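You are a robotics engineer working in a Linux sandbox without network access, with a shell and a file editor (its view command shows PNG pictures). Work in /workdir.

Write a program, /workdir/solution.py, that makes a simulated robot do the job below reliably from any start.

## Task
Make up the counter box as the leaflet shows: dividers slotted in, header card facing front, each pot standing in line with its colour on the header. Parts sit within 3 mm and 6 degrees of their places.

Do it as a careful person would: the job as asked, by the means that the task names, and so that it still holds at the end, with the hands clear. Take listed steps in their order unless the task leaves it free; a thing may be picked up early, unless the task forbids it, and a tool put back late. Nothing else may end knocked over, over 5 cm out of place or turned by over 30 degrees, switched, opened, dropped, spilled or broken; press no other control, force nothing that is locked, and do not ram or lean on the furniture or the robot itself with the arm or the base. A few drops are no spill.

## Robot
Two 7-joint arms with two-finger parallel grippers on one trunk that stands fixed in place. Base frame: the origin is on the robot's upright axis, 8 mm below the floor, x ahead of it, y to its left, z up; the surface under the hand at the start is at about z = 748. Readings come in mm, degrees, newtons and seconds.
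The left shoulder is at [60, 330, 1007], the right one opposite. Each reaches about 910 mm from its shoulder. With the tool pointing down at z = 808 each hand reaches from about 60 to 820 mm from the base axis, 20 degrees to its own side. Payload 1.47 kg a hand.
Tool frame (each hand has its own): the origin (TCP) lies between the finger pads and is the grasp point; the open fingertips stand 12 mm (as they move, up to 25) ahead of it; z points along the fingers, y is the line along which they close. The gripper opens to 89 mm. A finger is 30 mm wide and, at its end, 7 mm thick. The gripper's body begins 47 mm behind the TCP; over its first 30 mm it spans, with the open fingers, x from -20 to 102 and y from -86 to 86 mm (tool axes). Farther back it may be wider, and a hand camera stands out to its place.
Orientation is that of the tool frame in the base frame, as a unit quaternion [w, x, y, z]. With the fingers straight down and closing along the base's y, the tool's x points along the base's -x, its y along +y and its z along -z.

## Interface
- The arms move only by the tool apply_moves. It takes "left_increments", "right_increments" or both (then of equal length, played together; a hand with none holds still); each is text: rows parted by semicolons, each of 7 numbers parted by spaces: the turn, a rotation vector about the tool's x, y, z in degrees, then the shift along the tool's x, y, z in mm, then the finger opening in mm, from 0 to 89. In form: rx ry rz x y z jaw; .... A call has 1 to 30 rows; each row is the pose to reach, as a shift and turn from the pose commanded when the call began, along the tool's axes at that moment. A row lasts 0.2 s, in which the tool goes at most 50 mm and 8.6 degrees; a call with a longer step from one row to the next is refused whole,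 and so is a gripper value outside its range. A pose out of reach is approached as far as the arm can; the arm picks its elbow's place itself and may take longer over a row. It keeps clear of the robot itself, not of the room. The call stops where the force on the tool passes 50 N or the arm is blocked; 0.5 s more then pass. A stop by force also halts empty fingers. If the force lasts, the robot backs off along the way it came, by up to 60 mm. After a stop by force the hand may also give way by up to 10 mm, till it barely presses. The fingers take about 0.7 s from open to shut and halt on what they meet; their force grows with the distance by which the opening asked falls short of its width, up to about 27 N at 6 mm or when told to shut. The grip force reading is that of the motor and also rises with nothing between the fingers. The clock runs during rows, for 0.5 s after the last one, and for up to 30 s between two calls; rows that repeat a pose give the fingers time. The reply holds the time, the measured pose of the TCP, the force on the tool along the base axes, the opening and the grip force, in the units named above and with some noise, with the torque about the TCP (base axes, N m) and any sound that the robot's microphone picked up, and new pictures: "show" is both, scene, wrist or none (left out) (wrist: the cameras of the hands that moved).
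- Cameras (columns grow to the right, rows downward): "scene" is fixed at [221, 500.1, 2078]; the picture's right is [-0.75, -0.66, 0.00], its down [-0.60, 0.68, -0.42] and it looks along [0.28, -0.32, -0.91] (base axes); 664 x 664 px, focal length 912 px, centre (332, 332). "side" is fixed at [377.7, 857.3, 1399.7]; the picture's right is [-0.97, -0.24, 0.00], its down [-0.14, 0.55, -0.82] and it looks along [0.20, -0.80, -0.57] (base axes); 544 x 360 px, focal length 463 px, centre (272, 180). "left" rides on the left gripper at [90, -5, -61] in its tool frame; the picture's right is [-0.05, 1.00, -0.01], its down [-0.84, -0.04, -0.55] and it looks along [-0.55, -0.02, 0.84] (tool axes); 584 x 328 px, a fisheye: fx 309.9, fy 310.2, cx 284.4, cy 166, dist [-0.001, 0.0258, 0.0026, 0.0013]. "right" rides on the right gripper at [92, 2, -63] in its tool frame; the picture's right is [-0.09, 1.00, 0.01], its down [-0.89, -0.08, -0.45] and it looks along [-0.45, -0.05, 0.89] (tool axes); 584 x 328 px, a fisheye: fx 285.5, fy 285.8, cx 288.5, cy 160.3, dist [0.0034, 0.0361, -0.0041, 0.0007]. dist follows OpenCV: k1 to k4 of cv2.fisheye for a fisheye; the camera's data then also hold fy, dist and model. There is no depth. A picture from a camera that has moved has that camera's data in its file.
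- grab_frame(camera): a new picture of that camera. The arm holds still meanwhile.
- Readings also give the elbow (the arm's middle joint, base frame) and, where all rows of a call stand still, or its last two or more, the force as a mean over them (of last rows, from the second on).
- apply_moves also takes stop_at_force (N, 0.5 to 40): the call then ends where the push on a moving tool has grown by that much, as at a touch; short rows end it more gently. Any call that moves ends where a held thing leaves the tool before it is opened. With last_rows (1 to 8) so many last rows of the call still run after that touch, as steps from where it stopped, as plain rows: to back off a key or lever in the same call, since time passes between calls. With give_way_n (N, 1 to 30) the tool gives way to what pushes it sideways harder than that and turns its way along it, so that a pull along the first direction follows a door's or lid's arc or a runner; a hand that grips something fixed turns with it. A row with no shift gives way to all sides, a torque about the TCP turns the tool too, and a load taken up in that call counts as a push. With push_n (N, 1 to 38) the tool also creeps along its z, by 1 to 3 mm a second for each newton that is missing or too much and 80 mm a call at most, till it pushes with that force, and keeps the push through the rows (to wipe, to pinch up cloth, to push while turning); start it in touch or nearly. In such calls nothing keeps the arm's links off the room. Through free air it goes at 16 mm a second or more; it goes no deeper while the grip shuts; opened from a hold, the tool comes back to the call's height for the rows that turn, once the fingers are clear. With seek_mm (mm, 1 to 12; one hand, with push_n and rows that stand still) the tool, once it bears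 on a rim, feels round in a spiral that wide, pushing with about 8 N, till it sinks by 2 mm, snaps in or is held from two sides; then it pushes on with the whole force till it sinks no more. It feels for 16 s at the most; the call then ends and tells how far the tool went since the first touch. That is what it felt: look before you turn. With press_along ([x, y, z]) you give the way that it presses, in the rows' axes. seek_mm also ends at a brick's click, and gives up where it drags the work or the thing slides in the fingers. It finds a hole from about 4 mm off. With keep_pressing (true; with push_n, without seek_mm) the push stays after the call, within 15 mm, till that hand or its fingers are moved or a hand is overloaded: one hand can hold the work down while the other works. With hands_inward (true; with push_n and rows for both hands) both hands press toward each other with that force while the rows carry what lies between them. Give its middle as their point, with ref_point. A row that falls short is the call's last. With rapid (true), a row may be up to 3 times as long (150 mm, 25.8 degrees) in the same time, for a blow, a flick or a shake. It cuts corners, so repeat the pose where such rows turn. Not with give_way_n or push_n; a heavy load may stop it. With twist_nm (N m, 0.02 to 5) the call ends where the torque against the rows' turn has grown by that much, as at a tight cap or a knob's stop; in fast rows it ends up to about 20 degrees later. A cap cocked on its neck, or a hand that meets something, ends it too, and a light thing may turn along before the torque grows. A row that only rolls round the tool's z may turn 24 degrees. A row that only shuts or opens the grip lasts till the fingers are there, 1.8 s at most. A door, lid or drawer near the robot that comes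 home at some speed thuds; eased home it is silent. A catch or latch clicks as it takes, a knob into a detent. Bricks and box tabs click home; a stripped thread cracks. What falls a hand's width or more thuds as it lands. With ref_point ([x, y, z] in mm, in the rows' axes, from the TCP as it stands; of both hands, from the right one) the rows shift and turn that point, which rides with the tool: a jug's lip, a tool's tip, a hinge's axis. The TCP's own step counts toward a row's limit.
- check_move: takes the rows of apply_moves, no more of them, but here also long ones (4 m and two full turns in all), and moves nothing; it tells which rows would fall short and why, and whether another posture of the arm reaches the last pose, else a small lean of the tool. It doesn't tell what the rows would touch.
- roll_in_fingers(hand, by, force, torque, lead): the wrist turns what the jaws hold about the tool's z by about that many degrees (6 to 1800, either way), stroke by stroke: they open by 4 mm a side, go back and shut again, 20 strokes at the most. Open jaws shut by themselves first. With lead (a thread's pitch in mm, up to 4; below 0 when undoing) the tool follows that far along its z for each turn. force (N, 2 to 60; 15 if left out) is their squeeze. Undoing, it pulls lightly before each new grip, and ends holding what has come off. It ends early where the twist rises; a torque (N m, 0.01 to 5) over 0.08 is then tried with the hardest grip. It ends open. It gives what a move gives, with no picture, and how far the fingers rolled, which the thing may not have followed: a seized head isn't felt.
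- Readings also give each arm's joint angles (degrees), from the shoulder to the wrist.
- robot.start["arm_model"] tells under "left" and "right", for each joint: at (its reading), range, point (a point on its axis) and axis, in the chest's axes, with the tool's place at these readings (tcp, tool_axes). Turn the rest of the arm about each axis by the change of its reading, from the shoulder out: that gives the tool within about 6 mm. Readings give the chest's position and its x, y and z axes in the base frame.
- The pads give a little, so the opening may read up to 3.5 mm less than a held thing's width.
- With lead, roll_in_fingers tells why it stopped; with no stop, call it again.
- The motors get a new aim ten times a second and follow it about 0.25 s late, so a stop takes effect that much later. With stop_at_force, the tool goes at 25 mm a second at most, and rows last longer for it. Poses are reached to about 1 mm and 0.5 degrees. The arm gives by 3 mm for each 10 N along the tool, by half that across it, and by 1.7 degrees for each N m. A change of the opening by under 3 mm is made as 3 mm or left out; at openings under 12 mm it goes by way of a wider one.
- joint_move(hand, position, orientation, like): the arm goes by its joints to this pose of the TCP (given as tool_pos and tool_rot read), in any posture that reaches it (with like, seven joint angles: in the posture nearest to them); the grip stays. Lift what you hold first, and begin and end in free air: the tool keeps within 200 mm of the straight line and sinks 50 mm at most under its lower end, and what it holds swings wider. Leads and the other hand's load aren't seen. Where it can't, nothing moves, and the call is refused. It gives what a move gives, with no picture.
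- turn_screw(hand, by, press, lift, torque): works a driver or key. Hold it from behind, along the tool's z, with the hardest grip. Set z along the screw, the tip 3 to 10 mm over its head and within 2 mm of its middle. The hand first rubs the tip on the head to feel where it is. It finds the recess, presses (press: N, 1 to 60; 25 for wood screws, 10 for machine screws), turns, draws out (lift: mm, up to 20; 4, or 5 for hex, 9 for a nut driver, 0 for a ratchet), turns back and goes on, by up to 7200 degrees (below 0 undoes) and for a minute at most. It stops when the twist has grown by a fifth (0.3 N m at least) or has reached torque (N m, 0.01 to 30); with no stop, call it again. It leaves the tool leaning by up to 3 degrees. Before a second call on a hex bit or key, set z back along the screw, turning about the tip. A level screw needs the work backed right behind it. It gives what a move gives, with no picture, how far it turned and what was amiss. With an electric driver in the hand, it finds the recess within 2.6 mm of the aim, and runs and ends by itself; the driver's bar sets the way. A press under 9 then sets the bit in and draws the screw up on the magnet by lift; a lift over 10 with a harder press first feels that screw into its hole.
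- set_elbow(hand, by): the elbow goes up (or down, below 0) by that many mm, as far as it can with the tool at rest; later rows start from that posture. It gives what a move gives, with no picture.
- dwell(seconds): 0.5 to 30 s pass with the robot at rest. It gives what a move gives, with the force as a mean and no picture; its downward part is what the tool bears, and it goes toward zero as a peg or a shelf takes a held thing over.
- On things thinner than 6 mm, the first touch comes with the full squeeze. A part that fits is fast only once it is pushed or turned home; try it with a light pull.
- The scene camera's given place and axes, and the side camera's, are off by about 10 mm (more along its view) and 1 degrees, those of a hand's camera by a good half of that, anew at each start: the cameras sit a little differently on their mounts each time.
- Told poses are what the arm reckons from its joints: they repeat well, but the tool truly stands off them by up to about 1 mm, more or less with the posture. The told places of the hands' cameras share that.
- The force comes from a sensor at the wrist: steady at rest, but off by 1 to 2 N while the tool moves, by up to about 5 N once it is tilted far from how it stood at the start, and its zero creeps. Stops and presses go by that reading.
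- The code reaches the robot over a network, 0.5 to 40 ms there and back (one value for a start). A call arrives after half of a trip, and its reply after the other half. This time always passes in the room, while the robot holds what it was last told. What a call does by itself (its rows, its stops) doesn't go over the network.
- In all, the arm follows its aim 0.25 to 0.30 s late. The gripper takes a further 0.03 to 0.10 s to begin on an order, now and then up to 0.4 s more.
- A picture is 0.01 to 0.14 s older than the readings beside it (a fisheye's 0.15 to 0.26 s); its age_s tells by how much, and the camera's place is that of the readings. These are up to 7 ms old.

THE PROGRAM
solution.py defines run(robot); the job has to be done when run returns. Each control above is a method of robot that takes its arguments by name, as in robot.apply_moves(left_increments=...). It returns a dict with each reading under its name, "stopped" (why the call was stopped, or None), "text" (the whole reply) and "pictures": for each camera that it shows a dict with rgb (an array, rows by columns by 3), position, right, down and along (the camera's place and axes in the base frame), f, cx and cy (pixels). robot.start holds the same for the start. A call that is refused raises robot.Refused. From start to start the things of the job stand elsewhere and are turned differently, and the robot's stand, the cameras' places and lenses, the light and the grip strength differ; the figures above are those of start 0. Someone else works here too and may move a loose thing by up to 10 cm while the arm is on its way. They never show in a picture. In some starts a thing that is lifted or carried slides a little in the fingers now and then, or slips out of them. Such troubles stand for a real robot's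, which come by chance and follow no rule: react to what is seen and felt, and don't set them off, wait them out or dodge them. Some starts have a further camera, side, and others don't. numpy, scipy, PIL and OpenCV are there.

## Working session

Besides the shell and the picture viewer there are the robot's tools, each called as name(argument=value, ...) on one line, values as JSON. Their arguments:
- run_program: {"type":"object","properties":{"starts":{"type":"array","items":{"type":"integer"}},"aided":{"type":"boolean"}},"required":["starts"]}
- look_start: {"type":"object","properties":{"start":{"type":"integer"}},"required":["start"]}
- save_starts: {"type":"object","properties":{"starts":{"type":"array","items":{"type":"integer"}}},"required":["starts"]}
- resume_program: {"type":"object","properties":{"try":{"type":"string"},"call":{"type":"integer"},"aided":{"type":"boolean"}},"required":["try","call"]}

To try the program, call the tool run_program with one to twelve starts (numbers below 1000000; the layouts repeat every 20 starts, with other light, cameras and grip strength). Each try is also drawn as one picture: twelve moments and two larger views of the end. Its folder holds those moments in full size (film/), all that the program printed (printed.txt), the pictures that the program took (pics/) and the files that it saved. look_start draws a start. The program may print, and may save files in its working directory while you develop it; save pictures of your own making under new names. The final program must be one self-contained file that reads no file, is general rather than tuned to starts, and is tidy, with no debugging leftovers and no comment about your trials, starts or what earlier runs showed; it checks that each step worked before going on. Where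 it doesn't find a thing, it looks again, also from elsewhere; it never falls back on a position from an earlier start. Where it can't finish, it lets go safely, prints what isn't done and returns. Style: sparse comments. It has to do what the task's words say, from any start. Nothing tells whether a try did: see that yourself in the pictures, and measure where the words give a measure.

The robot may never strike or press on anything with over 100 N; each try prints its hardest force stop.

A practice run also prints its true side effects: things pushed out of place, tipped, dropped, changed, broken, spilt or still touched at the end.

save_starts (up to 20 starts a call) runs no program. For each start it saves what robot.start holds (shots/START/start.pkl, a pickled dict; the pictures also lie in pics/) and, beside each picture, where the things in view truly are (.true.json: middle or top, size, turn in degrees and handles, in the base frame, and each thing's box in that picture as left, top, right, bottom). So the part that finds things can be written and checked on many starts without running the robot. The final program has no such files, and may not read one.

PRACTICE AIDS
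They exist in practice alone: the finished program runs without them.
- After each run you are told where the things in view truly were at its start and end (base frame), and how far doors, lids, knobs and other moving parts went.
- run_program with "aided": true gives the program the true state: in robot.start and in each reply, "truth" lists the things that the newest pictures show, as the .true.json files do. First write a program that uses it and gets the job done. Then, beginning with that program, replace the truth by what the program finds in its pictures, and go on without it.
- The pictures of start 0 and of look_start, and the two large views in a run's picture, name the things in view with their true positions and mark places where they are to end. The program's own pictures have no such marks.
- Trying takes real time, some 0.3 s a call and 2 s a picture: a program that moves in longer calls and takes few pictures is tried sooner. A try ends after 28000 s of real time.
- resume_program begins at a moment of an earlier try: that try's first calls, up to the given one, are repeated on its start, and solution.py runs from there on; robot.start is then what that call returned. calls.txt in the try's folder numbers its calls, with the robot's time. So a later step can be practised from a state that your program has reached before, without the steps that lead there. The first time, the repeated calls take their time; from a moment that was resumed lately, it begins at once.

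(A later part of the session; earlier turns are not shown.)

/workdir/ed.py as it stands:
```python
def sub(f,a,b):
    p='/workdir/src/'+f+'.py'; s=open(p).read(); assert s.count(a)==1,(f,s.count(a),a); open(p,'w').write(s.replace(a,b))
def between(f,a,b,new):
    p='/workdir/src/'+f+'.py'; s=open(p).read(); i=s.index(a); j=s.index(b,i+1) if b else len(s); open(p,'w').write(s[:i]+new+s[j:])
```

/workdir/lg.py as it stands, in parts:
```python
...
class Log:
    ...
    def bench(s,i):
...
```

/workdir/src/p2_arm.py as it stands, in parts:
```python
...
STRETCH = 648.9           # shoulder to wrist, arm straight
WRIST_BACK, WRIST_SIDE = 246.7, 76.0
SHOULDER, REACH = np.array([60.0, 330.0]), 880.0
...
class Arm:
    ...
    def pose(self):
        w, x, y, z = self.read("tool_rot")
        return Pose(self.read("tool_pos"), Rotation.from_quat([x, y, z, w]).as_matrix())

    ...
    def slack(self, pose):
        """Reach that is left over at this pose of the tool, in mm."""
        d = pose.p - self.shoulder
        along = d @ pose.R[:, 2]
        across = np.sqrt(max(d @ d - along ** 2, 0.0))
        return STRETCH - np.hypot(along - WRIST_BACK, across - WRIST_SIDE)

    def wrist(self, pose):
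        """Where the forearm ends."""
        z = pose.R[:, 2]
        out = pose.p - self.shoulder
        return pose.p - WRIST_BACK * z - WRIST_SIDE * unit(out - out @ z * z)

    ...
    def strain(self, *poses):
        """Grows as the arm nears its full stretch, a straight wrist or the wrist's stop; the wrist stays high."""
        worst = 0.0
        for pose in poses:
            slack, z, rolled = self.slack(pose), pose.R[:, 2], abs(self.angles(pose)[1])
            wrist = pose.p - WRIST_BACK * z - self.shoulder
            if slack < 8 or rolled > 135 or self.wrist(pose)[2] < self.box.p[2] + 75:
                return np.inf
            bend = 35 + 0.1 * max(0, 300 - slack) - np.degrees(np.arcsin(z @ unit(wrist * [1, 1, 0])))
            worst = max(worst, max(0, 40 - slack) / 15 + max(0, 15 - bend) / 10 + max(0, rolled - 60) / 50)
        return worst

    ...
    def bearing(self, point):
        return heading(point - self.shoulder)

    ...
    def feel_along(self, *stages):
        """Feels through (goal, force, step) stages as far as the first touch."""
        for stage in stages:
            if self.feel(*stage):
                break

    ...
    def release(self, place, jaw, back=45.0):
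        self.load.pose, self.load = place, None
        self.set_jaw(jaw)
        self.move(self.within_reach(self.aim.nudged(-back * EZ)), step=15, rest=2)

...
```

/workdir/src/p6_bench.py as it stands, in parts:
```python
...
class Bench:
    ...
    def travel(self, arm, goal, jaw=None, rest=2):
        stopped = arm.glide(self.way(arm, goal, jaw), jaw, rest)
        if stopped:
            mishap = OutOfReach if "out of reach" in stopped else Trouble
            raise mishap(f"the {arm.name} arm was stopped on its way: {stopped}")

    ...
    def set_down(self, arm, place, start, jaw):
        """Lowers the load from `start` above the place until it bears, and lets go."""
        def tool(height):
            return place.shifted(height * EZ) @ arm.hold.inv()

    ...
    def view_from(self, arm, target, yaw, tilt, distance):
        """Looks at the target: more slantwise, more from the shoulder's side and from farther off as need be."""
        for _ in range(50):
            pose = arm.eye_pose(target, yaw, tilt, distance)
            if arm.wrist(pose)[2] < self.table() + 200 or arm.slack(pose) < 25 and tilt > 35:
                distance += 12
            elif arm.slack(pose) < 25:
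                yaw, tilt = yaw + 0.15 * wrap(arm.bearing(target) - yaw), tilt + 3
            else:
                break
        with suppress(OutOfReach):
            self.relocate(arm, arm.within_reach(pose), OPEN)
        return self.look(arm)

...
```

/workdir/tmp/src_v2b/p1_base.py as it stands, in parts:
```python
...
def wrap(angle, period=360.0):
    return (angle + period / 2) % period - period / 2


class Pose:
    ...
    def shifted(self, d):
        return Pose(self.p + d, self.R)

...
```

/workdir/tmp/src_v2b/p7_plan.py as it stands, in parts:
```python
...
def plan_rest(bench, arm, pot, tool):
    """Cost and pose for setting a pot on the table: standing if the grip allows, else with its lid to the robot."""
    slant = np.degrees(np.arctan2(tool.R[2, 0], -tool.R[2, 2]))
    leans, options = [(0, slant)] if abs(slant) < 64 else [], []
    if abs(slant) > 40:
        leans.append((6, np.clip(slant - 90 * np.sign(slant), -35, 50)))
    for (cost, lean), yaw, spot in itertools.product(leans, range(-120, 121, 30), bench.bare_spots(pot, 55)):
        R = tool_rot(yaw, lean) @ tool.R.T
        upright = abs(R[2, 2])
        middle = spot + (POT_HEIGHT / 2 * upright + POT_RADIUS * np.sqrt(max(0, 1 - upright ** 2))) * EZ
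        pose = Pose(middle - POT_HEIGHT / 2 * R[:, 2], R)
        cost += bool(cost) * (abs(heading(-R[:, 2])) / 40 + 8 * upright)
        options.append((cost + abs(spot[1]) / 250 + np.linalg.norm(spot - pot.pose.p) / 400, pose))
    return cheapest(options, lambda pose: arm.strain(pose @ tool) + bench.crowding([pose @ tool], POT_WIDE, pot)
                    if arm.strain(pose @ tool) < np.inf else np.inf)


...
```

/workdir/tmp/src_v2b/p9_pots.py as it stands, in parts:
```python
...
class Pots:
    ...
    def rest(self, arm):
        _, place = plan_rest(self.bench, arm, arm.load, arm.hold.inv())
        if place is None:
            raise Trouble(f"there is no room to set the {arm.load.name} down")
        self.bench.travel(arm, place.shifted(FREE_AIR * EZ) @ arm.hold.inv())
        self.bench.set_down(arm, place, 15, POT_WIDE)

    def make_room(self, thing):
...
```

View /workdir/runs/036_start312/film.png

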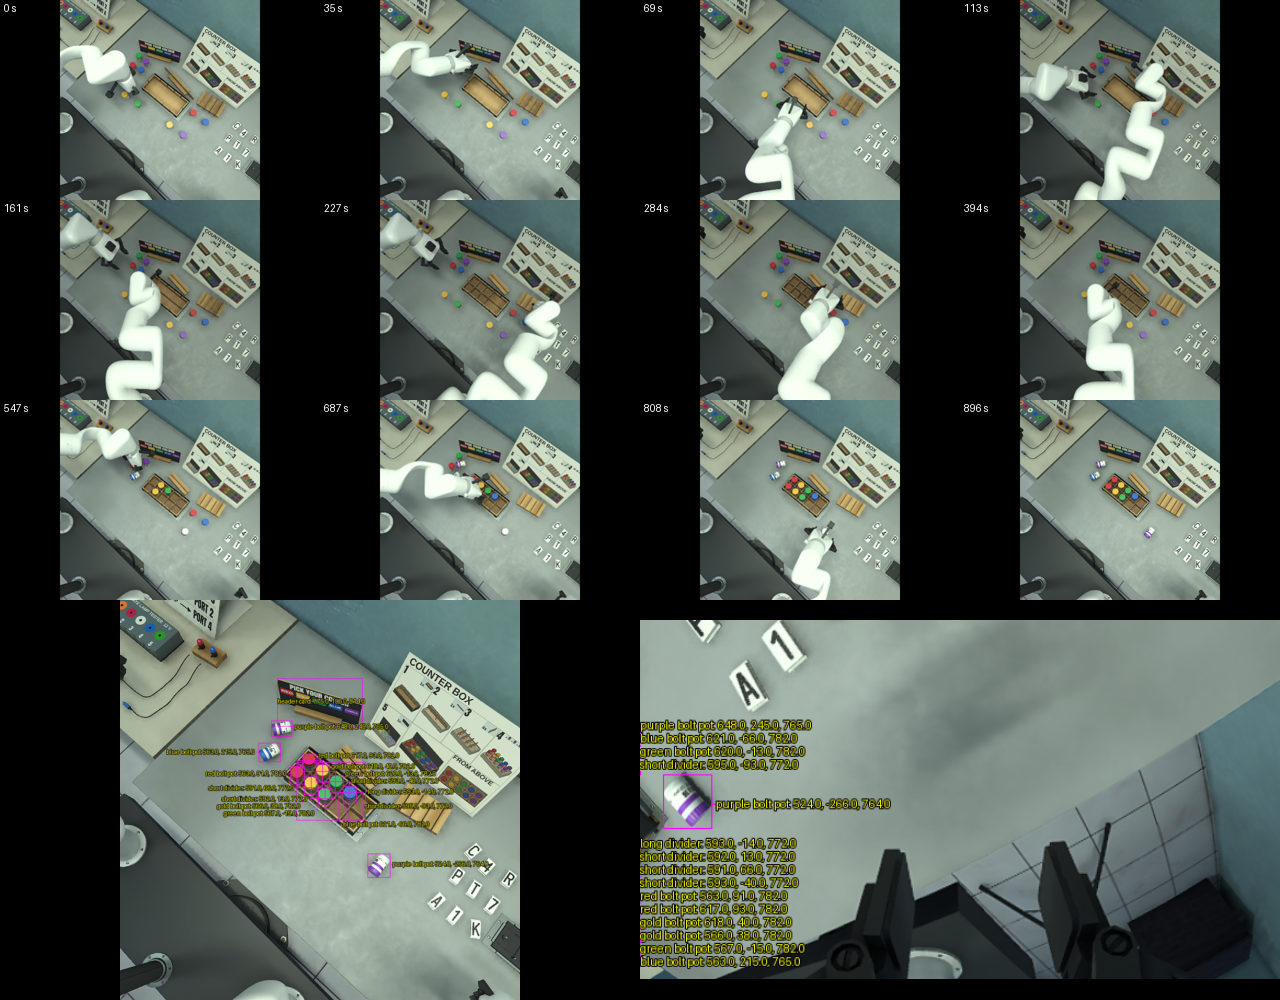

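```bash
cd /workdir && python - <<'E'
from ed import *
sub('p9_pots','''        self.bench.travel(arm, place.shifted(FREE_AIR * EZ) @ arm.hold.inv())
        self.bench.set_down(arm, place, 15, POT_WIDE)
''','''        tool = place @ arm.hold.inv()
        self.bench.travel(arm, tool.shifted(FREE_AIR * EZ))
        arm.feel_along((tool.shifted(5 * EZ), 5, 5), (tool.shifted(-8 * EZ), 4, 1.5))
        say(arm,f'   rested {arm.pose.p[2]-tool.p[2]:.1f} {arm.wrist(tool).round()}')  #DEV
        arm.release(place, POT_WIDE)
''')
sub('p7_plan','''        options.append((cost + abs(spot[1]) / 250 + np.linalg.norm(spot - pot.pose.p) / 400, pose))
''','''        across = max(0.0, 100 - arm.side * arm.wrist(pose @ tool)[1])
        options.append((cost + across / 80 + abs(spot[1]) / 250 + np.linalg.norm(spot - pot.pose.p) / 400, pose))
''')
sub('p6_bench','''                yaw, tilt = yaw + 0.15 * wrap(arm.bearing(target) - yaw), tilt + 3
''','''                yaw, tilt = yaw + 0.15 * wrap(arm.bearing(target) - yaw), tilt + 3
            elif arm.slack(pose) > FOLDED - 40:
                tilt -= 3
''')
sub('p2_arm','''            if slack < 8 or rolled > 135''','''            if not 8 <= slack <= FOLDED or rolled > 135''')
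sub('p2_arm','''WRIST_BACK, WRIST_SIDE''','''FOLDED = 420.0            # how much nearer than that the wrist may come
WRIST_BACK, WRIST_SIDE''')
E
python -c "import exp"; grep -n "set_down" src/*.py; python t8.py | grep -c '!!!'; echo '{"plan": {"pot": [2,4,5,7,10], "far": 0.4, "push": 0}, "skip": []}' > tmp/x1.json
```

```text
src/p6_bench.py:139:    def set_down(self, arm, place, start, jaw):
src/p9_pots.py:101:        bench.set_down(arm, Pose(bench.box_in(view)(cell), place.R), DEPTH + 4, POT_LOOSE)
0
```

run_program(starts=[318,319,320,321,322,323,324,325], aided=true)

```text
start 318: the program ran to its end; ended at 1328 s after 901 calls; force stops 0; side effects: none; picture: runs/037_start318/film.png
truly, at the start (base frame, mm): long divider middle [759.0, -47.0, 770.0], turned 82.0 degrees; short divider middle [759.0, -251.0, 770.0], turned 179.0 degrees; short divider middle [759.0, -287.0, 770.0], turned 179.0 degrees; short divider middle [758.0, -323.0, 770.0], turned 179.0 degrees; short divider middle [757.0, -359.0, 770.0], turned 179.0 degrees; header card middle [843.0, 102.0, 813.0], turned -70.0 degrees; red bolt pot middle [679.0, 294.0, 774.0], turned -85.0 degrees; red bolt pot middle [662.0, -222.0, 774.0], turned -25.0 degrees; gold bolt pot middle [501.0, -144.0, 774.0], turned -63.0 degrees; gold bolt pot middle [523.0, 144.0, 774.0], turned 5.0 degrees; green bolt pot middle [589.0, 209.0, 774.0], turned -77.0 degrees; green bolt pot middle [767.0, 270.0, 774.0], turned 113.0 degrees; blue bolt pot middle [630.0, -327.0, 774.0], turned 96.0 degrees; blue bolt pot middle [666.0, 199.0, 774.0], turned 153.0 degrees; purple bolt pot middle [752.0, 169.0, 774.0], turned -156.0 degrees; purple bolt pot middle [446.0, -247.0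, 774.0], turned -103.0 degrees
truly, at the end (base frame, mm): long divider middle [629.0, -27.0, 771.0], turned 85.0 degrees; short divider middle [636.0, 52.0, 771.0], turned 175.0 degrees; short divider middle [632.0, -1.0, 771.0], turned 175.0 degrees; short divider middle [627.0, -53.0, 771.0], turned 175.0 degrees; short divider middle [622.0, -106.0, 771.0], turned 175.0 degrees; header card middle [690.0, -33.0, 814.0], turned -95.0 degrees; red bolt pot middle [613.0, 81.0, 781.0], turned -59.0 degrees; red bolt pot middle [666.0, 76.0, 781.0], turned 35.0 degrees; gold bolt pot middle [661.0, 24.0, 781.0], turned -64.0 degrees; gold bolt pot middle [607.0, 27.0, 781.0], turned 22.0 degrees; green bolt pot middle [603.0, -25.0, 781.0], turned -145.0 degrees; green bolt pot middle [656.0, -30.0, 781.0], turned 68.0 degrees; blue bolt pot middle [598.0, -77.0, 781.0], turned 63.0 degrees; blue bolt pot middle [652.0, -82.0, 781.0], turned 123.0 degrees; purple bolt pot middle [593.0, -131.0, 781.0], turned 148.0 degrees; purple bolt pot middle [646.0, -136.0, 781.0], turned -43.0 degrees
END ok GOOD long 0.2 short 0.6 head 1.3 pot 1.3 pots 10

start 319: the program ran to its end; ended at 1008 s after 682 calls; force stops 0; side effects: none; picture: runs/037_start319/film.png
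truly, at the start (base frame, mm): long divider middle [744.0, 124.0, 774.0], turned 108.0 degrees; short divider middle [745.0, -77.0, 774.0], turned -175.0 degrees; short divider middle [748.0, -113.0, 774.0], turned -175.0 degrees; short divider middle [751.0, -149.0, 774.0], turned 5.0 degrees; short divider middle [755.0, -185.0, 774.0], turned -175.0 degrees; header card middle [768.0, 374.0, 818.0], turned -90.0 degrees; red bolt pot middle [595.0, 381.0, 778.0], turned -67.0 degrees; red bolt pot middle [653.0, -84.0, 778.0], turned -55.0 degrees; gold bolt pot middle [493.0, -104.0, 778.0], turned -31.0 degrees; gold bolt pot middle [433.0, 311.0, 778.0], turned 33.0 degrees; green bolt pot middle [447.0, 217.0, 778.0], turned 53.0 degrees; green bolt pot middle [687.0, 408.0, 778.0], turned 95.0 degrees; blue bolt pot middle [646.0, -182.0, 778.0], turned 161.0 degrees; blue bolt pot middle [516.0, 308.0, 778.0], turned -147.0 degrees; purple bolt pot middle [687.0, 339.0, 778.0], turned -136.0 degrees; purple bolt pot middle [589.0, -118.0, 778.0], turned -116.0 degrees
truly, at the end (base frame, mm): long divider middle [603.0, 109.0, 775.0], turned 95.0 degrees; short divider middle [596.0, 189.0, 775.0], turned -175.0 degrees; short divider middle [601.0, 136.0, 775.0], turned -175.0 degrees; short divider middle [605.0, 83.0, 775.0], turned 5.0 degrees; short divider middle [609.0, 30.0, 775.0], turned -175.0 degrees; header card middle [768.0, 374.0, 818.0], turned -90.0 degrees; red bolt pot middle [620.0, 217.0, 785.0], turned -8.0 degrees; red bolt pot middle [568.0, 213.0, 785.0], turned -26.0 degrees; gold bolt pot middle [444.0, -97.0, 768.0], turned -91.0 degrees; gold bolt pot middle [625.0, 165.0, 785.0], turned 33.0 degrees; green bolt pot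 middle [629.0, 111.0, 785.0], turned 113.0 degrees; green bolt pot middle [654.0, 367.0, 768.0], turned 141.0 degrees; blue bolt pot middle [605.0, -128.0, 768.0], turned 64.0 degrees; blue bolt pot middle [431.0, -5.0, 778.0], turned 69.0 degrees; purple bolt pot middle [585.0, 2.0, 785.0], turned -76.0 degrees; purple bolt pot middle [637.0, 6.0, 785.0], turned -146.0 degrees
END ok BAD long 0.6 short 0.4 head 280.2/2deg pot 287.8/89deg pots 10

start 320: the program ran to its end; ended at 1125 s after 780 calls; force stops 0; side effects: none; picture: runs/037_start320/film.png
truly, at the start (base frame, mm): long divider middle [744.0, 78.0, 773.0], turned 95.0 degrees; short divider middle [727.0, -124.0, 773.0], turned -180.0 degrees; short divider middle [727.0, -160.0, 773.0], turned -180.0 degrees; short divider middle [727.0, -196.0, 773.0], turned -180.0 degrees; short divider middle [727.0, -232.0, 773.0], turned 180.0 degrees; header card middle [815.0, 257.0, 817.0], turned -106.0 degrees; red bolt pot middle [672.0, 351.0, 777.0], turned -114.0 degrees; red bolt pot middle [629.0, -125.0, 777.0], turned -72.0 degrees; gold bolt pot middle [464.0, -139.0, 777.0], turned -39.0 degrees; gold bolt pot middle [503.0, 254.0, 777.0], turned 1.0 degrees; green bolt pot middle [587.0, 354.0, 777.0], turned 60.0 degrees; green bolt pot middle [679.0, 426.0, 777.0], turned 136.0 degrees; blue bolt pot middle [623.0, -215.0, 777.0], turned 116.0 degrees; blue bolt pot middle [651.0, 275.0, 777.0], turned 168.0 degrees; purple bolt pot middle [731.0, 248.0, 777.0], turned -164.0 degrees; purple bolt pot middle [550.0, -220.0, 777.0], turned -108.0 degrees
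truly, at the end (base frame, mm): long divider middle [612.0, 84.0, 774.0], turned 86.0 degrees; short divider middle [618.0, 163.0, 774.0], turned 176.0 degrees; short divider middle [614.0, 111.0, 774.0], turned 176.0 degrees; short divider middle [610.0, 58.0, 774.0], turned 176.0 degrees; short divider middle [607.0, 5.0, 774.0], turned 176.0 degrees; header card middle [673.0, 79.0, 818.0], turned -94.0 degrees; red bolt pot middle [646.0, 188.0, 784.0], turned -54.0 degrees; red bolt pot middle [594.0, 192.0, 784.0], turned -23.0 degrees; gold bolt pot middle [590.0, 138.0, 784.0], turned -148.0 degrees; gold bolt pot middle [644.0, 135.0, 784.0], turned 147.0 degrees; green bolt pot middle [639.0, 82.0, 784.0], turned 0.0 degrees; green bolt pot middle [586.0, 86.0, 784.0], turned 91.0 degrees; blue bolt pot middle [635.0, 30.0, 784.0], turned 116.0 degrees; blue bolt pot middle [582.0, 33.0, 784.0], turned 168.0 degrees; purple bolt pot middle [579.0, -20.0, 784.0], turned -59.0 degrees; purple bolt pot middle [632.0, -24.0, 784.0], turned -43.0 degrees
END ok GOOD long 0.4 short 0.6/1deg head 1.5 pot 1.6 pots 10

start 321: the program ran to its end; ended at 1071 s after 778 calls; force stops 0; side effects: none; picture: runs/037_start321/film.png
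truly, at the start (base frame, mm): long divider middle [748.0, 15.0, 764.0], turned 91.0 degrees; short divider middle [736.0, -184.0, 764.0], turned -170.0 degrees; short divider middle [742.0, -219.0, 764.0], turned -170.0 degrees; short divider middle [748.0, -255.0, 764.0], turned -170.0 degrees; short divider middle [755.0, -290.0, 764.0], turned -170.0 degrees; header card middle [822.0, 204.0, 808.0], turned -94.0 degrees; red bolt pot middle [673.0, 315.0, 768.0], turned -84.0 degrees; red bolt pot middle [645.0, -209.0, 768.0], turned -58.0 degrees; gold bolt pot middle [466.0, -109.0, 768.0], turned -26.0 degrees; gold bolt pot middle [603.0, 310.0, 768.0], turned 32.0 degrees; green bolt pot middle [460.0, 97.0, 768.0], turned 8.0 degrees; green bolt pot middle [741.0, 281.0, 768.0], turned -42.0 degrees; blue bolt pot middle [654.0, -304.0, 768.0], turned 103.0 degrees; blue bolt pot middle [558.0, 238.0, 768.0], turned 180.0 degrees; purple bolt pot middle [731.0, 205.0, 768.0], turned -174.0 degrees; purple bolt pot middle [542.0, -271.0, 768.0], turned -163.0 degrees
truly, at the end (base frame, mm): long divider middle [625.0, 3.0, 765.0], turned 88.0 degrees; short divider middle [628.0, 83.0, 765.0], turned 178.0 degrees; short divider middle [626.0, 30.0, 765.0], turned 178.0 degrees; short divider middle [625.0, -23.0, 765.0], turned 178.0 degrees; short divider middle [623.0, -76.0, 765.0], turned 178.0 degrees; header card middle [685.0, 1.0, 809.0], turned -92.0 degrees; red bolt pot middle [603.0, 111.0, 775.0], turned -129.0 degrees; red bolt pot middle [656.0, 107.0, 775.0], turned 2.0 degrees; gold bolt pot middle [654.0, 55.0, 775.0], turned -35.0 degrees; gold bolt pot middle [601.0, 57.0, 775.0], turned 26.0 degrees; green bolt pot middle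 [599.0, 5.0, 775.0], turned -7.0 degrees; green bolt pot middle [652.0, 3.0, 775.0], turned -146.0 degrees; blue bolt pot middle [650.0, -52.0, 775.0], turned 103.0 degrees; blue bolt pot middle [597.0, -50.0, 775.0], turned -174.0 degrees; purple bolt pot middle [595.0, -102.0, 775.0], turned 127.0 degrees; purple bolt pot middle [649.0, -104.0, 775.0], turned -103.0 degrees
END ok GOOD long 0.7 short 0.3 head 1.0 pot 1.8 pots 10

start 322: the program ran to its end; ended at 1424 s after 1017 calls; force stops 0; side effects: none; picture: runs/037_start322/film.png
truly, at the start (base frame, mm): long divider middle [806.0, 72.0, 772.0], turned 89.0 degrees; short divider middle [762.0, -208.0, 772.0], turned -176.0 degrees; short divider middle [764.0, -244.0, 772.0], turned -176.0 degrees; short divider middle [767.0, -280.0, 772.0], turned -176.0 degrees; short divider middle [770.0, -316.0, 772.0], turned -176.0 degrees; header card middle [916.0, 146.0, 816.0], turned -118.0 degrees; red bolt pot middle [666.0, 276.0, 776.0], turned -100.0 degrees; red bolt pot middle [655.0, -193.0, 776.0], turned -42.0 degrees; gold bolt pot middle [499.0, -145.0, 776.0], turned -91.0 degrees; gold bolt pot middle [513.0, 296.0, 776.0], turned 36.0 degrees; green bolt pot middle [494.0, 163.0, 776.0], turned 27.0 degrees; green bolt pot middle [731.0, 340.0, 776.0], turned -66.0 degrees; blue bolt pot middle [552.0, -187.0, 776.0], turned 99.0 degrees; blue bolt pot middle [598.0, 240.0, 776.0], turned 155.0 degrees; purple bolt pot middle [745.0, 210.0, 776.0], turned -60.0 degrees; purple bolt pot middle [467.0, -224.0, 776.0], turned -86.0 degrees
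truly, at the end (base frame, mm): long divider middle [644.0, 10.0, 773.0], turned 89.0 degrees; short divider middle [645.0, 89.0, 773.0], turned 179.0 degrees; short divider middle [644.0, 36.0, 773.0], turned 179.0 degrees; short divider middle [644.0, -17.0, 773.0], turned 179.0 degrees; short divider middle [643.0, -70.0, 773.0], turned 179.0 degrees; header card middle [704.0, 10.0, 816.0], turned -91.0 degrees; red bolt pot middle [619.0, 117.0, 783.0], turned -152.0 degrees; red bolt pot middle [673.0, 114.0, 783.0], turned -13.0 degrees; gold bolt pot middle [618.0, 64.0, 783.0], turned 154.0 degrees; gold bolt pot middle [671.0, 62.0, 783.0], turned -24.0 degrees; green bolt pot middle [670.0, 10.0, 783.0], turned 27.0 degrees; green bolt pot middle [617.0, 10.0, 783.0], turned -63.0 degrees; blue bolt pot middle [617.0, -43.0, 783.0], turned -92.0 degrees; blue bolt pot middle [670.0, -44.0, 783.0], turned 94.0 degrees; purple bolt pot middle [669.0, -97.0, 783.0], turned -119.0 degrees; purple bolt pot middle [616.0, -96.0, 783.0], turned -10.0 degrees
END ok GOOD long 0.5 short 0.3 head 1.3 pot 1.8 pots 10

start 323: the program ran to its end; ended at 1208 s after 833 calls; force stops 0; side effects: none; picture: runs/037_start323/film.png
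truly, at the start (base frame, mm): long divider middle [754.0, -6.0, 770.0], turned 79.0 degrees; short divider middle [735.0, -224.0, 770.0], turned -175.0 degrees; short divider middle [737.0, -259.0, 770.0], turned -175.0 degrees; short divider middle [740.0, -295.0, 770.0], turned -175.0 degrees; short divider middle [743.0, -331.0, 770.0], turned -175.0 degrees; header card middle [839.0, 210.0, 813.0], turned -99.0 degrees; red bolt pot middle [689.0, 271.0, 774.0], turned -88.0 degrees; red bolt pot middle [636.0, -206.0, 774.0], turned -42.0 degrees; gold bolt pot middle [511.0, -91.0, 774.0], turned -30.0 degrees; gold bolt pot middle [520.0, 258.0, 774.0], turned 4.0 degrees; green bolt pot middle [586.0, 233.0, 774.0], turned 38.0 degrees; green bolt pot middle [758.0, 299.0, 774.0], turned 102.0 degrees; blue bolt pot middle [633.0, -315.0, 774.0], turned 147.0 degrees; blue bolt pot middle [678.0, 202.0, 774.0], turned 166.0 degrees; purple bolt pot middle [750.0, 218.0, 774.0], turned 132.0 degrees; purple bolt pot middle [518.0, -190.0, 774.0], turned -91.0 degrees
truly, at the end (base frame, mm): long divider middle [638.0, -7.0, 771.0], turned 86.0 degrees; short divider middle [644.0, 72.0, 771.0], turned 176.0 degrees; short divider middle [639.0, 19.0, 771.0], turned 176.0 degrees; short divider middle [636.0, -34.0, 771.0], turned 176.0 degrees; short divider middle [631.0, -87.0, 771.0], turned 176.0 degrees; header card middle [698.0, -12.0, 814.0], turned -94.0 degrees; red bolt pot middle [620.0, 101.0, 781.0], turned -117.0 degrees; red bolt pot middle [673.0, 96.0, 781.0], turned 16.0 degrees; gold bolt pot middle [615.0, 48.0, 781.0], turned 2.0 degrees; gold bolt pot middle [668.0, 44.0, 781.0], turned 4.0 degrees; green bolt pot middle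 [612.0, -5.0, 781.0], turned -77.0 degrees; green bolt pot middle [665.0, -8.0, 781.0], turned 42.0 degrees; blue bolt pot middle [660.0, -61.0, 781.0], turned 147.0 degrees; blue bolt pot middle [607.0, -59.0, 781.0], turned 166.0 degrees; purple bolt pot middle [656.0, -114.0, 781.0], turned 72.0 degrees; purple bolt pot middle [604.0, -112.0, 781.0], turned -110.0 degrees
END ok GOOD long 0.7 short 0.6 head 0.9 pot 1.9 pots 10

start 324: the program ran to its end; ended at 1094 s after 755 calls; force stops 0; side effects: none; picture: runs/037_start324/film.png
truly, at the start (base frame, mm): long divider middle [737.0, -149.0, 762.0], turned 75.0 degrees; short divider middle [742.0, -341.0, 762.0], turned 166.0 degrees; short divider middle [733.0, -375.0, 762.0], turned 166.0 degrees; short divider middle [724.0, -410.0, 762.0], turned 166.0 degrees; short divider middle [715.0, -445.0, 762.0], turned 166.0 degrees; header card middle [860.0, 37.0, 806.0], turned -70.0 degrees; red bolt pot middle [663.0, 178.0, 766.0], turned -92.0 degrees; red bolt pot middle [631.0, -318.0, 766.0], turned -76.0 degrees; gold bolt pot middle [425.0, -259.0, 766.0], turned -33.0 degrees; gold bolt pot middle [592.0, 200.0, 766.0], turned 47.0 degrees; green bolt pot middle [464.0, 73.0, 766.0], turned 135.0 degrees; green bolt pot middle [738.0, 197.0, 766.0], turned 88.0 degrees; blue bolt pot middle [622.0, -385.0, 766.0], turned 134.0 degrees; blue bolt pot middle [578.0, 120.0, 766.0], turned 139.0 degrees; purple bolt pot middle [752.0, 62.0, 766.0], turned -167.0 degrees; purple bolt pot middle [516.0, -384.0, 766.0], turned -113.0 degrees
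truly, at the end (base frame, mm): long divider middle [616.0, -101.0, 763.0], turned 87.0 degrees; short divider middle [620.0, -21.0, 763.0], turned 177.0 degrees; short divider middle [617.0, -74.0, 763.0], turned 177.0 degrees; short divider middle [614.0, -127.0, 763.0], turned 177.0 degrees; short divider middle [611.0, -180.0, 763.0], turned 177.0 degrees; header card middle [860.0, 37.0, 806.0], turned -70.0 degrees; red bolt pot middle [663.0, 178.0, 766.0], turned -92.0 degrees; red bolt pot middle [631.0, -318.0, 766.0], turned -76.0 degrees; gold bolt pot middle [645.0, -50.0, 773.0], turned -32.0 degrees; gold bolt pot middle [593.0, -46.0, 773.0], turned 44.0 degrees; green bolt pot middle [627.0, -98.0, 800.0], turned 15.0 degrees; green bolt pot middle [738.0, 197.0, 766.0], turned 88.0 degrees; blue bolt pot middle [622.0, -385.0, 766.0], turned 134.0 degrees; blue bolt pot middle [563.0, 152.0, 756.0], turned -179.0 degrees; purple bolt pot middle [752.0, 62.0, 766.0], turned -167.0 degrees; purple bolt pot middle [516.0, -384.0, 766.0], turned -113.0 degrees
END ok BAD long 0.7 short 0.1/1deg head 232.2/2deg pot 322.4/91deg pots 10

start 325: the program ran to its end; ended at 1347 s after 883 calls; force stops 0; side effects: none; picture: runs/037_start325/film.png
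truly, at the start (base frame, mm): long divider middle [717.0, 37.0, 772.0], turned 109.0 degrees; short divider middle [753.0, -156.0, 772.0], turned 175.0 degrees; short divider middle [750.0, -192.0, 772.0], turned 175.0 degrees; short divider middle [747.0, -228.0, 772.0], turned 175.0 degrees; short divider middle [744.0, -263.0, 772.0], turned 175.0 degrees; header card middle [742.0, 229.0, 815.0], turned -77.0 degrees; red bolt pot middle [594.0, 327.0, 776.0], turned -99.0 degrees; red bolt pot middle [618.0, -179.0, 776.0], turned 117.0 degrees; gold bolt pot middle [419.0, -79.0, 776.0], turned -3.0 degrees; gold bolt pot middle [413.0, 260.0, 776.0], turned 2.0 degrees; green bolt pot middle [451.0, 98.0, 776.0], turned 84.0 degrees; green bolt pot middle [662.0, 303.0, 776.0], turned 121.0 degrees; blue bolt pot middle [635.0, -242.0, 776.0], turned 130.0 degrees; blue bolt pot middle [558.0, 265.0, 776.0], turned -170.0 degrees; purple bolt pot middle [667.0, 247.0, 776.0], turned -163.0 degrees; purple bolt pot middle [520.0, -200.0, 776.0], turned -126.0 degrees
truly, at the end (base frame, mm): long divider middle [585.0, 24.0, 773.0], turned 94.0 degrees; short divider middle [580.0, 103.0, 773.0], turned -176.0 degrees; short divider middle [583.0, 50.0, 773.0], turned -176.0 degrees; short divider middle [586.0, -3.0, 773.0], turned -176.0 degrees; short divider middle [590.0, -56.0, 773.0], turned -176.0 degrees; header card middle [738.0, 223.0, 815.0], turned -77.0 degrees; red bolt pot middle [601.0, 281.0, 765.0], turned -167.0 degrees; red bolt pot middle [604.0, 131.0, 783.0], turned 87.0 degrees; gold bolt pot middle [369.0, -90.0, 765.0], turned -72.0 degrees; gold bolt pot middle [609.0, 78.0, 783.0], turned 62.0 degrees; green bolt pot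 middle [611.0, 25.0, 783.0], turned 84.0 degrees; green bolt pot middle [559.0, 21.0, 783.0], turned 122.0 degrees; blue bolt pot middle [581.0, -392.0, 765.0], turned 103.0 degrees; blue bolt pot middle [615.0, -28.0, 783.0], turned 130.0 degrees; purple bolt pot middle [618.0, -80.0, 783.0], turned 92.0 degrees; purple bolt pot middle [473.0, -216.0, 765.0], turned -74.0 degrees
END ok BAD long 0.6 short 0.4 head 216.9/3deg pot 361.9/89deg pots 10
```

```bash
cd /workdir; for s in 319 324 325; do echo "=== $s"; grep "TROUBLE\|##\|rescue plan\|rested\|TRUE new\|Stopped\|Error\|missed\|short " runs/037_start$s/out.txt | grep -v "test drop\|short div" | cut -c1-150 | sed 's/^ *//;s/ bolt pot//' | uniq -c | sed 's/^ *//' | tail -24; done; grep -h "rested" runs/037*/out.txt | awk '{print $2,$3,$4,$5,$6,$(NF-21),$0}' | grep -o "rested.*\] [a-z]" | sed 's/ t [0-9.]* F.*slack//' | cut -c1-90 | head -40
```

```text
=== 319
1 TRUE new blue [469. 324. 768.] yaw -112.0 tilt 89 [741.0, 795.0] in box [-115.  224.  -30.]
1 TRUE new green [654. 367. 768.] yaw 141.0 tilt 89 [740.0, 795.0] in box [ 73. 252. -30.]
1 TRUE new red [629. -83. 768.] yaw -154.0 tilt 89 [741.0, 795.0] in box [  11. -194.  -30.]
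1 TRUE new blue [ 605. -128.  768.] yaw 64.0 tilt 89 [741.0, 795.0] in box [ -17. -237.  -30.]
1 rescue plan red pot [629. -83. 768.] axis [-0.43  0.9   0.08] left 9.6 slant -90 jaw 58 tips [ 9. -2. 51.] z [ 0.2   0.19 -0.96] rest 0.9
1 rested 1.5 [ 393.   93. 1030.] l t 870.6 F [0.2, 0.2, 0.2] gap 37.6 slack 238 [60, 21, -25, 124, 15, 36, 24] stopped in row 5 (left hand): the forc
1 TRUE new red [477.  51. 768.] yaw -88.0 tilt 89 [741.0, 795.0] in box [-130.  -48.  -30.]
1 rescue plan red pot [478.  51. 768.] axis [-1.    0.01  0.07] right 2.9 slant -30 jaw 58 tips [ 4. -1. 22.] z [ 0.83 -0.01 -0.56] rest 0.3
1 rested -1.6 [ 484. -113. 1024.] r t 921.6 F [-1.1, -0.3, 0.6] gap 37.2 slack 172 [28, 30, 1, 107, 28, 61, 42] stopped in row 7 (right hand): the fo
1 TRUE new red [433.  -6. 778.] yaw -57.0 tilt 0 [749.0, 807.0] in box [-178. -101.  -20.]
1 rescue plan blue pot [469. 324. 768.] axis [-0.93  0.37  0.05] right 6.2 slant 60 jaw 58 tips [ 1. -0. 30.] z [ 0.52  0.08 -0.85] rest 1.2
1 rested -0.9 [199. -81. 917.] r t 1000.6 F [0.1, -0.3, 0.8] gap 37.6 slack 349 [134, 69, -64, 148, 14, -10, 80] stopped in row 7 (right hand): the f
1 ## call 676 apply_moves 1004.0 stopped in row 2 (right hand): the arm was blocked (forearm on the robot's body); the commanded pose is now the meas
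1 ## call 677 apply_moves 1004.9 stopped in row 1 (right hand): the arm was blocked (forearm on the robot's body); the commanded pose is now the meas
1 TROUBLE the right arm was stopped on its way: stopped in row 1 (right hand): the arm was blocked (forearm on the robot's body); the commanded pose is 
1 ## call 678 apply_moves 1005.5 stopped in row 1 (right hand): the arm was blocked (arm near the robot's body); the commanded pose is now the measur
1 TROUBLE the right arm was stopped on its way: stopped in row 1 (right hand): the arm was blocked (arm near the robot's body); the commanded pose is no
1 ## call 679 apply_moves 1006.2 stopped in row 1 (right hand): the arm was blocked (arm near the robot's body); the commanded pose is now the measur
1 TROUBLE the right arm was stopped on its way: stopped in row 1 (right hand): the arm was blocked (arm near the robot's body); the commanded pose is no
1 ## call 680 apply_moves 1006.9 stopped in row 1 (right hand): the arm was blocked (arm near the robot's body); the commanded pose is now the measur
1 TROUBLE the right arm was stopped on its way: stopped in row 1 (right hand): the arm was blocked (arm near the robot's body); the commanded pose is no
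1 Stopped: the right arm was stopped on its way: stopped in row 1 (right hand): the arm was blocked (arm near the robot's body); the commanded pose is n
1 ## call 681 apply_moves 1007.6 stopped in row 1 (right hand): the arm was blocked (arm near the robot's body); the commanded pose is now the measur
1 END ok BAD long 0.6 short 0.4 head 280.2/2deg pot 287.8/89deg pots 10
=== 324
1 TRUE new gold [594. 206. 766.] yaw 44.0 tilt 0 [737.0, 795.0] in box [-40. 304. -21.]
1 TRUE new blue [563. 152. 756.] yaw -179.0 tilt 89 [732.0, 779.0] in box [-68. 249. -31.]
1 TRUE new green [627. -98. 800.] yaw 15.0 tilt 91 [773.0, 826.0] in box [ 9.  2. 13.]
1 rescue plan green pot [629. -97. 800.] axis [ 0.27 -0.96  0.07] right 2.7 slant 60 jaw 58 tips [ 8.  0. 26.] z [ 0.02  0.47 -0.88] rest 0.8
1 TROUBLE the green pot is not where it was
1 rescue plan green pot [628. -96. 800.] axis [ 0.3  -0.96  0.02] right 2.7 slant 60 jaw 58 tips [ 8.  0. 26.] z [-0.05  0.49 -0.87] rest 0.8
1 TROUBLE the green pot is not where it was
1 rescue plan green pot [629. -96. 800.] axis [ 0.29 -0.96  0.03] right 3.0 slant 60 jaw 58 tips [ 8.  0. 26.] z [-0.07  0.47 -0.88] rest 0.8
1 TROUBLE the green pot is not where it was
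1 rescue plan green pot [628. -96. 801.] axis [ 0.3  -0.95 -0.01] right 2.7 slant 60 jaw 58 tips [ 8.  0. 26.] z [-0.08  0.51 -0.86] rest 0.8
1 TROUBLE the green pot is not where it was
1 rescue plan green pot [629. -97. 802.] axis [ 0.3  -0.94 -0.19] right 6.0 slant 60 jaw 58 tips [ 1.  0. 30.] z [ 0.25  0.74 -0.62] rest 0.8
1 TROUBLE the green pot is not where it was
1 rescue plan green pot [628. -96. 800.] axis [ 0.29 -0.96  0.02] right 2.6 slant 60 jaw 58 tips [ 8.  0. 26.] z [-0.05  0.49 -0.87] rest 0.8
1 TROUBLE the green pot is not where it was
1 rescue plan green pot [628. -96. 800.] axis [ 0.27 -0.96  0.02] right 2.8 slant 60 jaw 58 tips [ 8.  0. 26.] z [-0.06  0.48 -0.87] rest 0.8
1 TROUBLE the green pot is not where it was
1 rescue plan green pot [629. -96. 800.] axis [ 0.28 -0.96  0.02] right 3.2 slant 60 jaw 58 tips [ 8.  0. 26.] z [-0.12  0.47 -0.88] rest 0.8
1 TROUBLE the green pot is not where it was
1 Stopped: the green pot is not where it was. Not done: the pots, the header card, the last check of the pots.
1 END ok BAD long 0.7 short 0.1/1deg head 232.2/2deg pot 322.4/91deg pots 10
=== 325
1 TRUE new purple [ 473. -216.  765.] yaw -73.0 tilt 89 [740.0, 791.0] in box [-127. -231.  -31.]
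1 TRUE new red [601. 281. 765.] yaw -167.0 tilt 89 [743.0, 788.0] in box [ 33. 257. -31.]
1 TRUE new blue [ 613. -173.  834.] yaw 142.0 tilt 0 [805.0, 863.0] in box [  16. -197.   38.]
1 TRUE new gold [369. -90. 765.] yaw -72.0 tilt 89 [740.0, 791.0] in box [-222.  -98.  -31.]
1 rescue plan blue pot [ 613. -174.  833.] axis [-0.   -0.02  1.  ] right 0.9 slant -15 jaw 58 tips [-1. -2. 21.] z [-0.06 -0.23 -0.97] rest 0.7
1 TRUE new blue [ 581. -392.  765.] yaw 103.0 tilt 89 [739.0, 791.0] in box [ -31. -414.  -31.]
3 TROUBLE the blue pot is not where it was
1 TRUE new header card [738. 223. 815.] yaw -77.0 tilt 3 [753.0, 878.0] in box [166. 190.  19.]
2 TROUBLE the blue pot is not where it was
1 Stopped: the blue pot is not where it was. Not done: the pots, the header card, the last check of the pots.
1 END ok BAD long 0.6 short 0.4 head 216.9/3deg pot 361.9/89deg pots 10
rested -0.8 [ 558.  139. 1051.] l 113 [7, 38, 19, 91, 12, 69, 48] s
rested -1.0 [ 374. -234.  914.] r 307 [11, 25, 7, 131, 93, 52, -153] s
rested -1.2 [ 429. -105. 1027.] r 216 [48, 24, -17, 119, 12, 37, 22] s
rested -2.9 [369. 165. 908.] l 283 [15, 29, 15, 125, 99, 44, -152] s
rested -0.9 [ 378.   82. 1003.] l 245 [39, 22, -4, 125, -19, 20, 53] s
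rested -0.5 [ 374. -234.  914.] r 307 [12, 25, 7, 131, 93, 52, -153] s
rested -1.5 [374. 213. 912.] l 300 [18, 26, 4, 130, 96, 52, -153] s
rested 1.5 [ 393.   93. 1030.] l 238 [60, 21, -25, 124, 15, 36, 24] s
rested -1.6 [ 484. -113. 1024.] r 172 [28, 30, 1, 107, 28, 61, 42] s
rested -0.9 [199. -81. 917.] r 349 [134, 69, -64, 148, 14, -10, 80] s
rested -1.2 [ 512.  369. 1004.] l 195 [-9, 28, 9, 112, 35, 69, 37] s
rested -0.8 [449. 189. 994.] l 235 [23, 23, 1, 119, 55, 57, 44] s
rested 0.3 [ 349. -226.  916.] r 327 [43, 23, -22, 136, 101, 62, -153] s
rested -0.8 [420. 202. 968.] l 265 [9, 23, 16, 124, 73, 35, -129] s
rested 0.6 [ 371. -166.  904.] r 282 [23, 29, 6, 125, 101, 48, -151] s
rested 0.7 [388. 138. 906.] l 255 [9, 34, 24, 119, 96, 38, -150] s
rested -0.1 [388. 138. 906.] l 255 [15, 33, 18, 119, 98, 40, -150] s
rested -0.6 [ 386. -171.  907.] r 272 [4, 32, 25, 123, 94, 39, -151] s
rested -0.9 [ 390. -123.  903.] r 246 [19, 34, 15, 117, 100, 41, -149] s
rested 0.7 [379. 181. 908.] l 284 [22, 28, 5, 126, 99, 50, -151] s
```

```bash
cd /workdir && grep -n -m1 -B8 -A4 "rescue plan green" runs/037_start324/out.txt | cut -c1-170; echo; sed -n '/rescue plan blue/,$p' runs/037_start325/out.txt | grep -v "pic.*\(overview\|views_round\)\|upturned" | cut -c1-170 | head -60
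```

```text
176-      match green 4 [(-95, -0.6), (1843, 0.82)] [628. -96. 804.] 93
177-      match green 2 [(1872, 0.91), (94, 0.25)] [738. 196. 768.] 0
178-      match blue 2 [(2010, 0.91), (2013, 0.86)] [ 631. -388.  773.] 20
179-      match blue 4 [(-2138, -0.39), (1913, 0.82)] [565. 152. 757.] 86
180-   pic 70 views_round r call 319 t 448.0 [80, 42, -40, 97, -37, 59, 117]
181-   pic 71 views_round r call 323 t 452.8 [-6, 8, 30, 128, -30, 17, 35]
182-   pic 72 views_round r call 327 t 458.6 [-55, 35, 61, 122, 49, 33, -119]
183-      match green 3 [(-232, -0.06), (1326, 0.64)] [629. -97. 800.] 86
184:   rescue plan green pot [629. -97. 800.] axis [ 0.27 -0.96  0.07] right 2.7 slant 60 jaw 58 tips [ 8.  0. 26.] z [ 0.02  0.47 -0.88] rest 0.8
185-   pic 73 rescue r call 331 t 466.8 [-7, 30, 22, 102, 22, 44, 67]
186-      match green 5 [(478, 0.11)] [629. -98. 799.] 85
187-TROUBLE the green pot is not where it was
188-   pic 74 views_round r call 335 t 472.3 [81, 35, -35, 97, -41, 66, 118]

   rescue plan blue pot [ 613. -174.  833.] axis [-0.   -0.02  1.  ] right 0.9 slant -15 jaw 58 tips [-1. -2. 21.] z [-0.06 -0.23 -0.97] rest 0.7
   pic 132 rescue r call 583 t 883.6 [27, 31, -7, 85, -7, 71, -51]
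TEST drop blue pot 3 15
TROUBLE test drop
   TRUE new blue bolt pot [ 581. -392.  765.] yaw 103.0 tilt 89 [739.0, 791.0] in box [ -31. -414.  -31.]
      rack header card 0.95 0.62
      match red 4 [(-1174, -0.21), (3302, 0.92)] [601. 281. 764.] 86
      match gold 4 [(3898, 0.93), (4177, 0.94)] [615.  80. 790.] 20
      match gold 3 [(-209, -0.05), (1560, 0.87)] [366. -95. 761.] 78
      match blue 4 [(3922, 0.88), (4204, 0.96)] [618. -28. 786.] 8
      match blue 1 [(-1119, -0.76)] [913. 454. 776.] 0
      match blue 1 [(452, 0.31)] [945. 456. 776.] 0
      match blue 2 [(-2538, -0.93), (1977, 0.84)] [910. 389. 853.] 62
      match purple 4 [(3879, 0.88), (4221, 0.95)] [621. -82. 787.] 14
      match purple 4 [(-2559, -0.48), (1936, 0.83)] [ 473. -219.  763.] 89
  pot left red pot [ 26.5 106. ]
   pic 145 take l call 635 t 964.5 [32, 48, 16, 73, -26, 43, 32]
      hover [ 1.47  0.36 -0.  ]
   pic 146 put l call 641 t 972.3 [-22, 19, 40, 116, 0, 33, -41]
      in hand [ 0.16 -0.62 -0.79]
      lock left (63, array([-0.26,  0.13, -0.76]), array([-0.05,  0.04,  0.04]))
   lowered -0.2 l t 979.0 F [-0.3, 0.4, 0.5] gap 36.7 slack 213 [-18, 26, 35, 118, -4, 24, -39] stopped in row 6 (left hand): the force on the tool changed by as much
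   pic 147 put l call 648 t 982.0 [-23, 19, 40, 120, 1, 29, -43]
      lock left (68, array([-0.2 ,  0.23, -0.3 ]), array([-0.05, -0.34,  0.04]))
      placed red pot [-0.85 -0.1   0.  ]
      match blue 3 [(-3962, -0.96), (-381, -0.72)] [901. 372. 843.] 171
TROUBLE the blue pot is not where it was
      rack header card 0.93 0.55
      match red 4 [(3911, 0.94), (4107, 0.94)] [605. 133. 789.] 10
      match red 4 [(-1229, -0.22), (3319, 0.92)] [601. 281. 764.] 86
      match gold 4 [(3851, 0.87), (4236, 0.95)] [616.  80. 790.] 22
      match gold 3 [(-136, -0.03), (1551, 0.87)] [366. -95. 761.] 79
      match blue 4 [(3896, 0.9), (4208, 0.95)] [616. -28. 785.] 5
      match blue 1 [(-1126, -0.76)] [913. 451. 776.] 0
      match blue 2 [(-2538, -0.93), (1940, 0.82)] [905. 384. 855.] 63
      match purple 4 [(3898, 0.89), (4193, 0.93)] [619. -80. 785.] 5
      match purple 4 [(-2560, -0.48), (1958, 0.83)] [ 473. -218.  764.] 89
      match blue 3 [(-3963, -0.96), (-397, -0.73)] [881. 393. 849.] 175
TROUBLE the blue pot is not where it was
      rack header card 0.94 0.56
      match red 4 [(3883, 0.93), (4161, 0.96)] [603. 131. 784.] 3
      match red 4 [(-1240, -0.22), (3350, 0.93)] [602. 281. 763.] 85
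      match gold 4 [(3874, 0.92), (4205, 0.95)] [612.  80. 788.] 11
      match gold 3 [(-214, -0.05), (1536, 0.86)] [365. -96. 760.] 80
      match blue 4 [(3938, 0.89), (4197, 0.96)] [618. -28. 785.] 8
      match blue 1 [(-1171, -0.79)] [912. 454. 776.] 0
      match blue 1 [(517, 0.35)] [949. 453. 776.] 0
      match blue 2 [(-2539, -0.93), (1957, 0.83)] [906. 388. 854.] 64
      match purple 4 [(3877, 0.88), (4219, 0.96)] [620. -81. 787.] 10
      match purple 4 [(-2539, -0.47), (1947, 0.81)] [ 472. -220.  763.] 86
      match blue 3 [(-3963, -0.96), (-391, -0.72)] [883. 381. 843.] 176
TROUBLE the blue pot is not where it was
   TRUE new header card [738. 223. 815.] yaw -77.0 tilt 3 [753.0, 878.0] in box [166. 190.  19.]
      rack header card 0.92 0.42
      match red 4 [(3889, 0.92), (4128, 0.93)] [607. 133. 790.] 16
      match red 4 [(-1253, -0.22), (3347, 0.93)] [601. 281. 763.] 85
      match gold 4 [(3841, 0.91), (4218, 0.94)] [616.  80. 790.] 24
      match gold 3 [(-168, -0.04), (1554, 0.87)] [364. -98. 757.] 80
      match blue 4 [(3903, 0.87), (4197, 0.95)] [617. -28. 786.] 7
      match blue 1 [(-1175, -0.79)] [912. 450. 776.] 0
```

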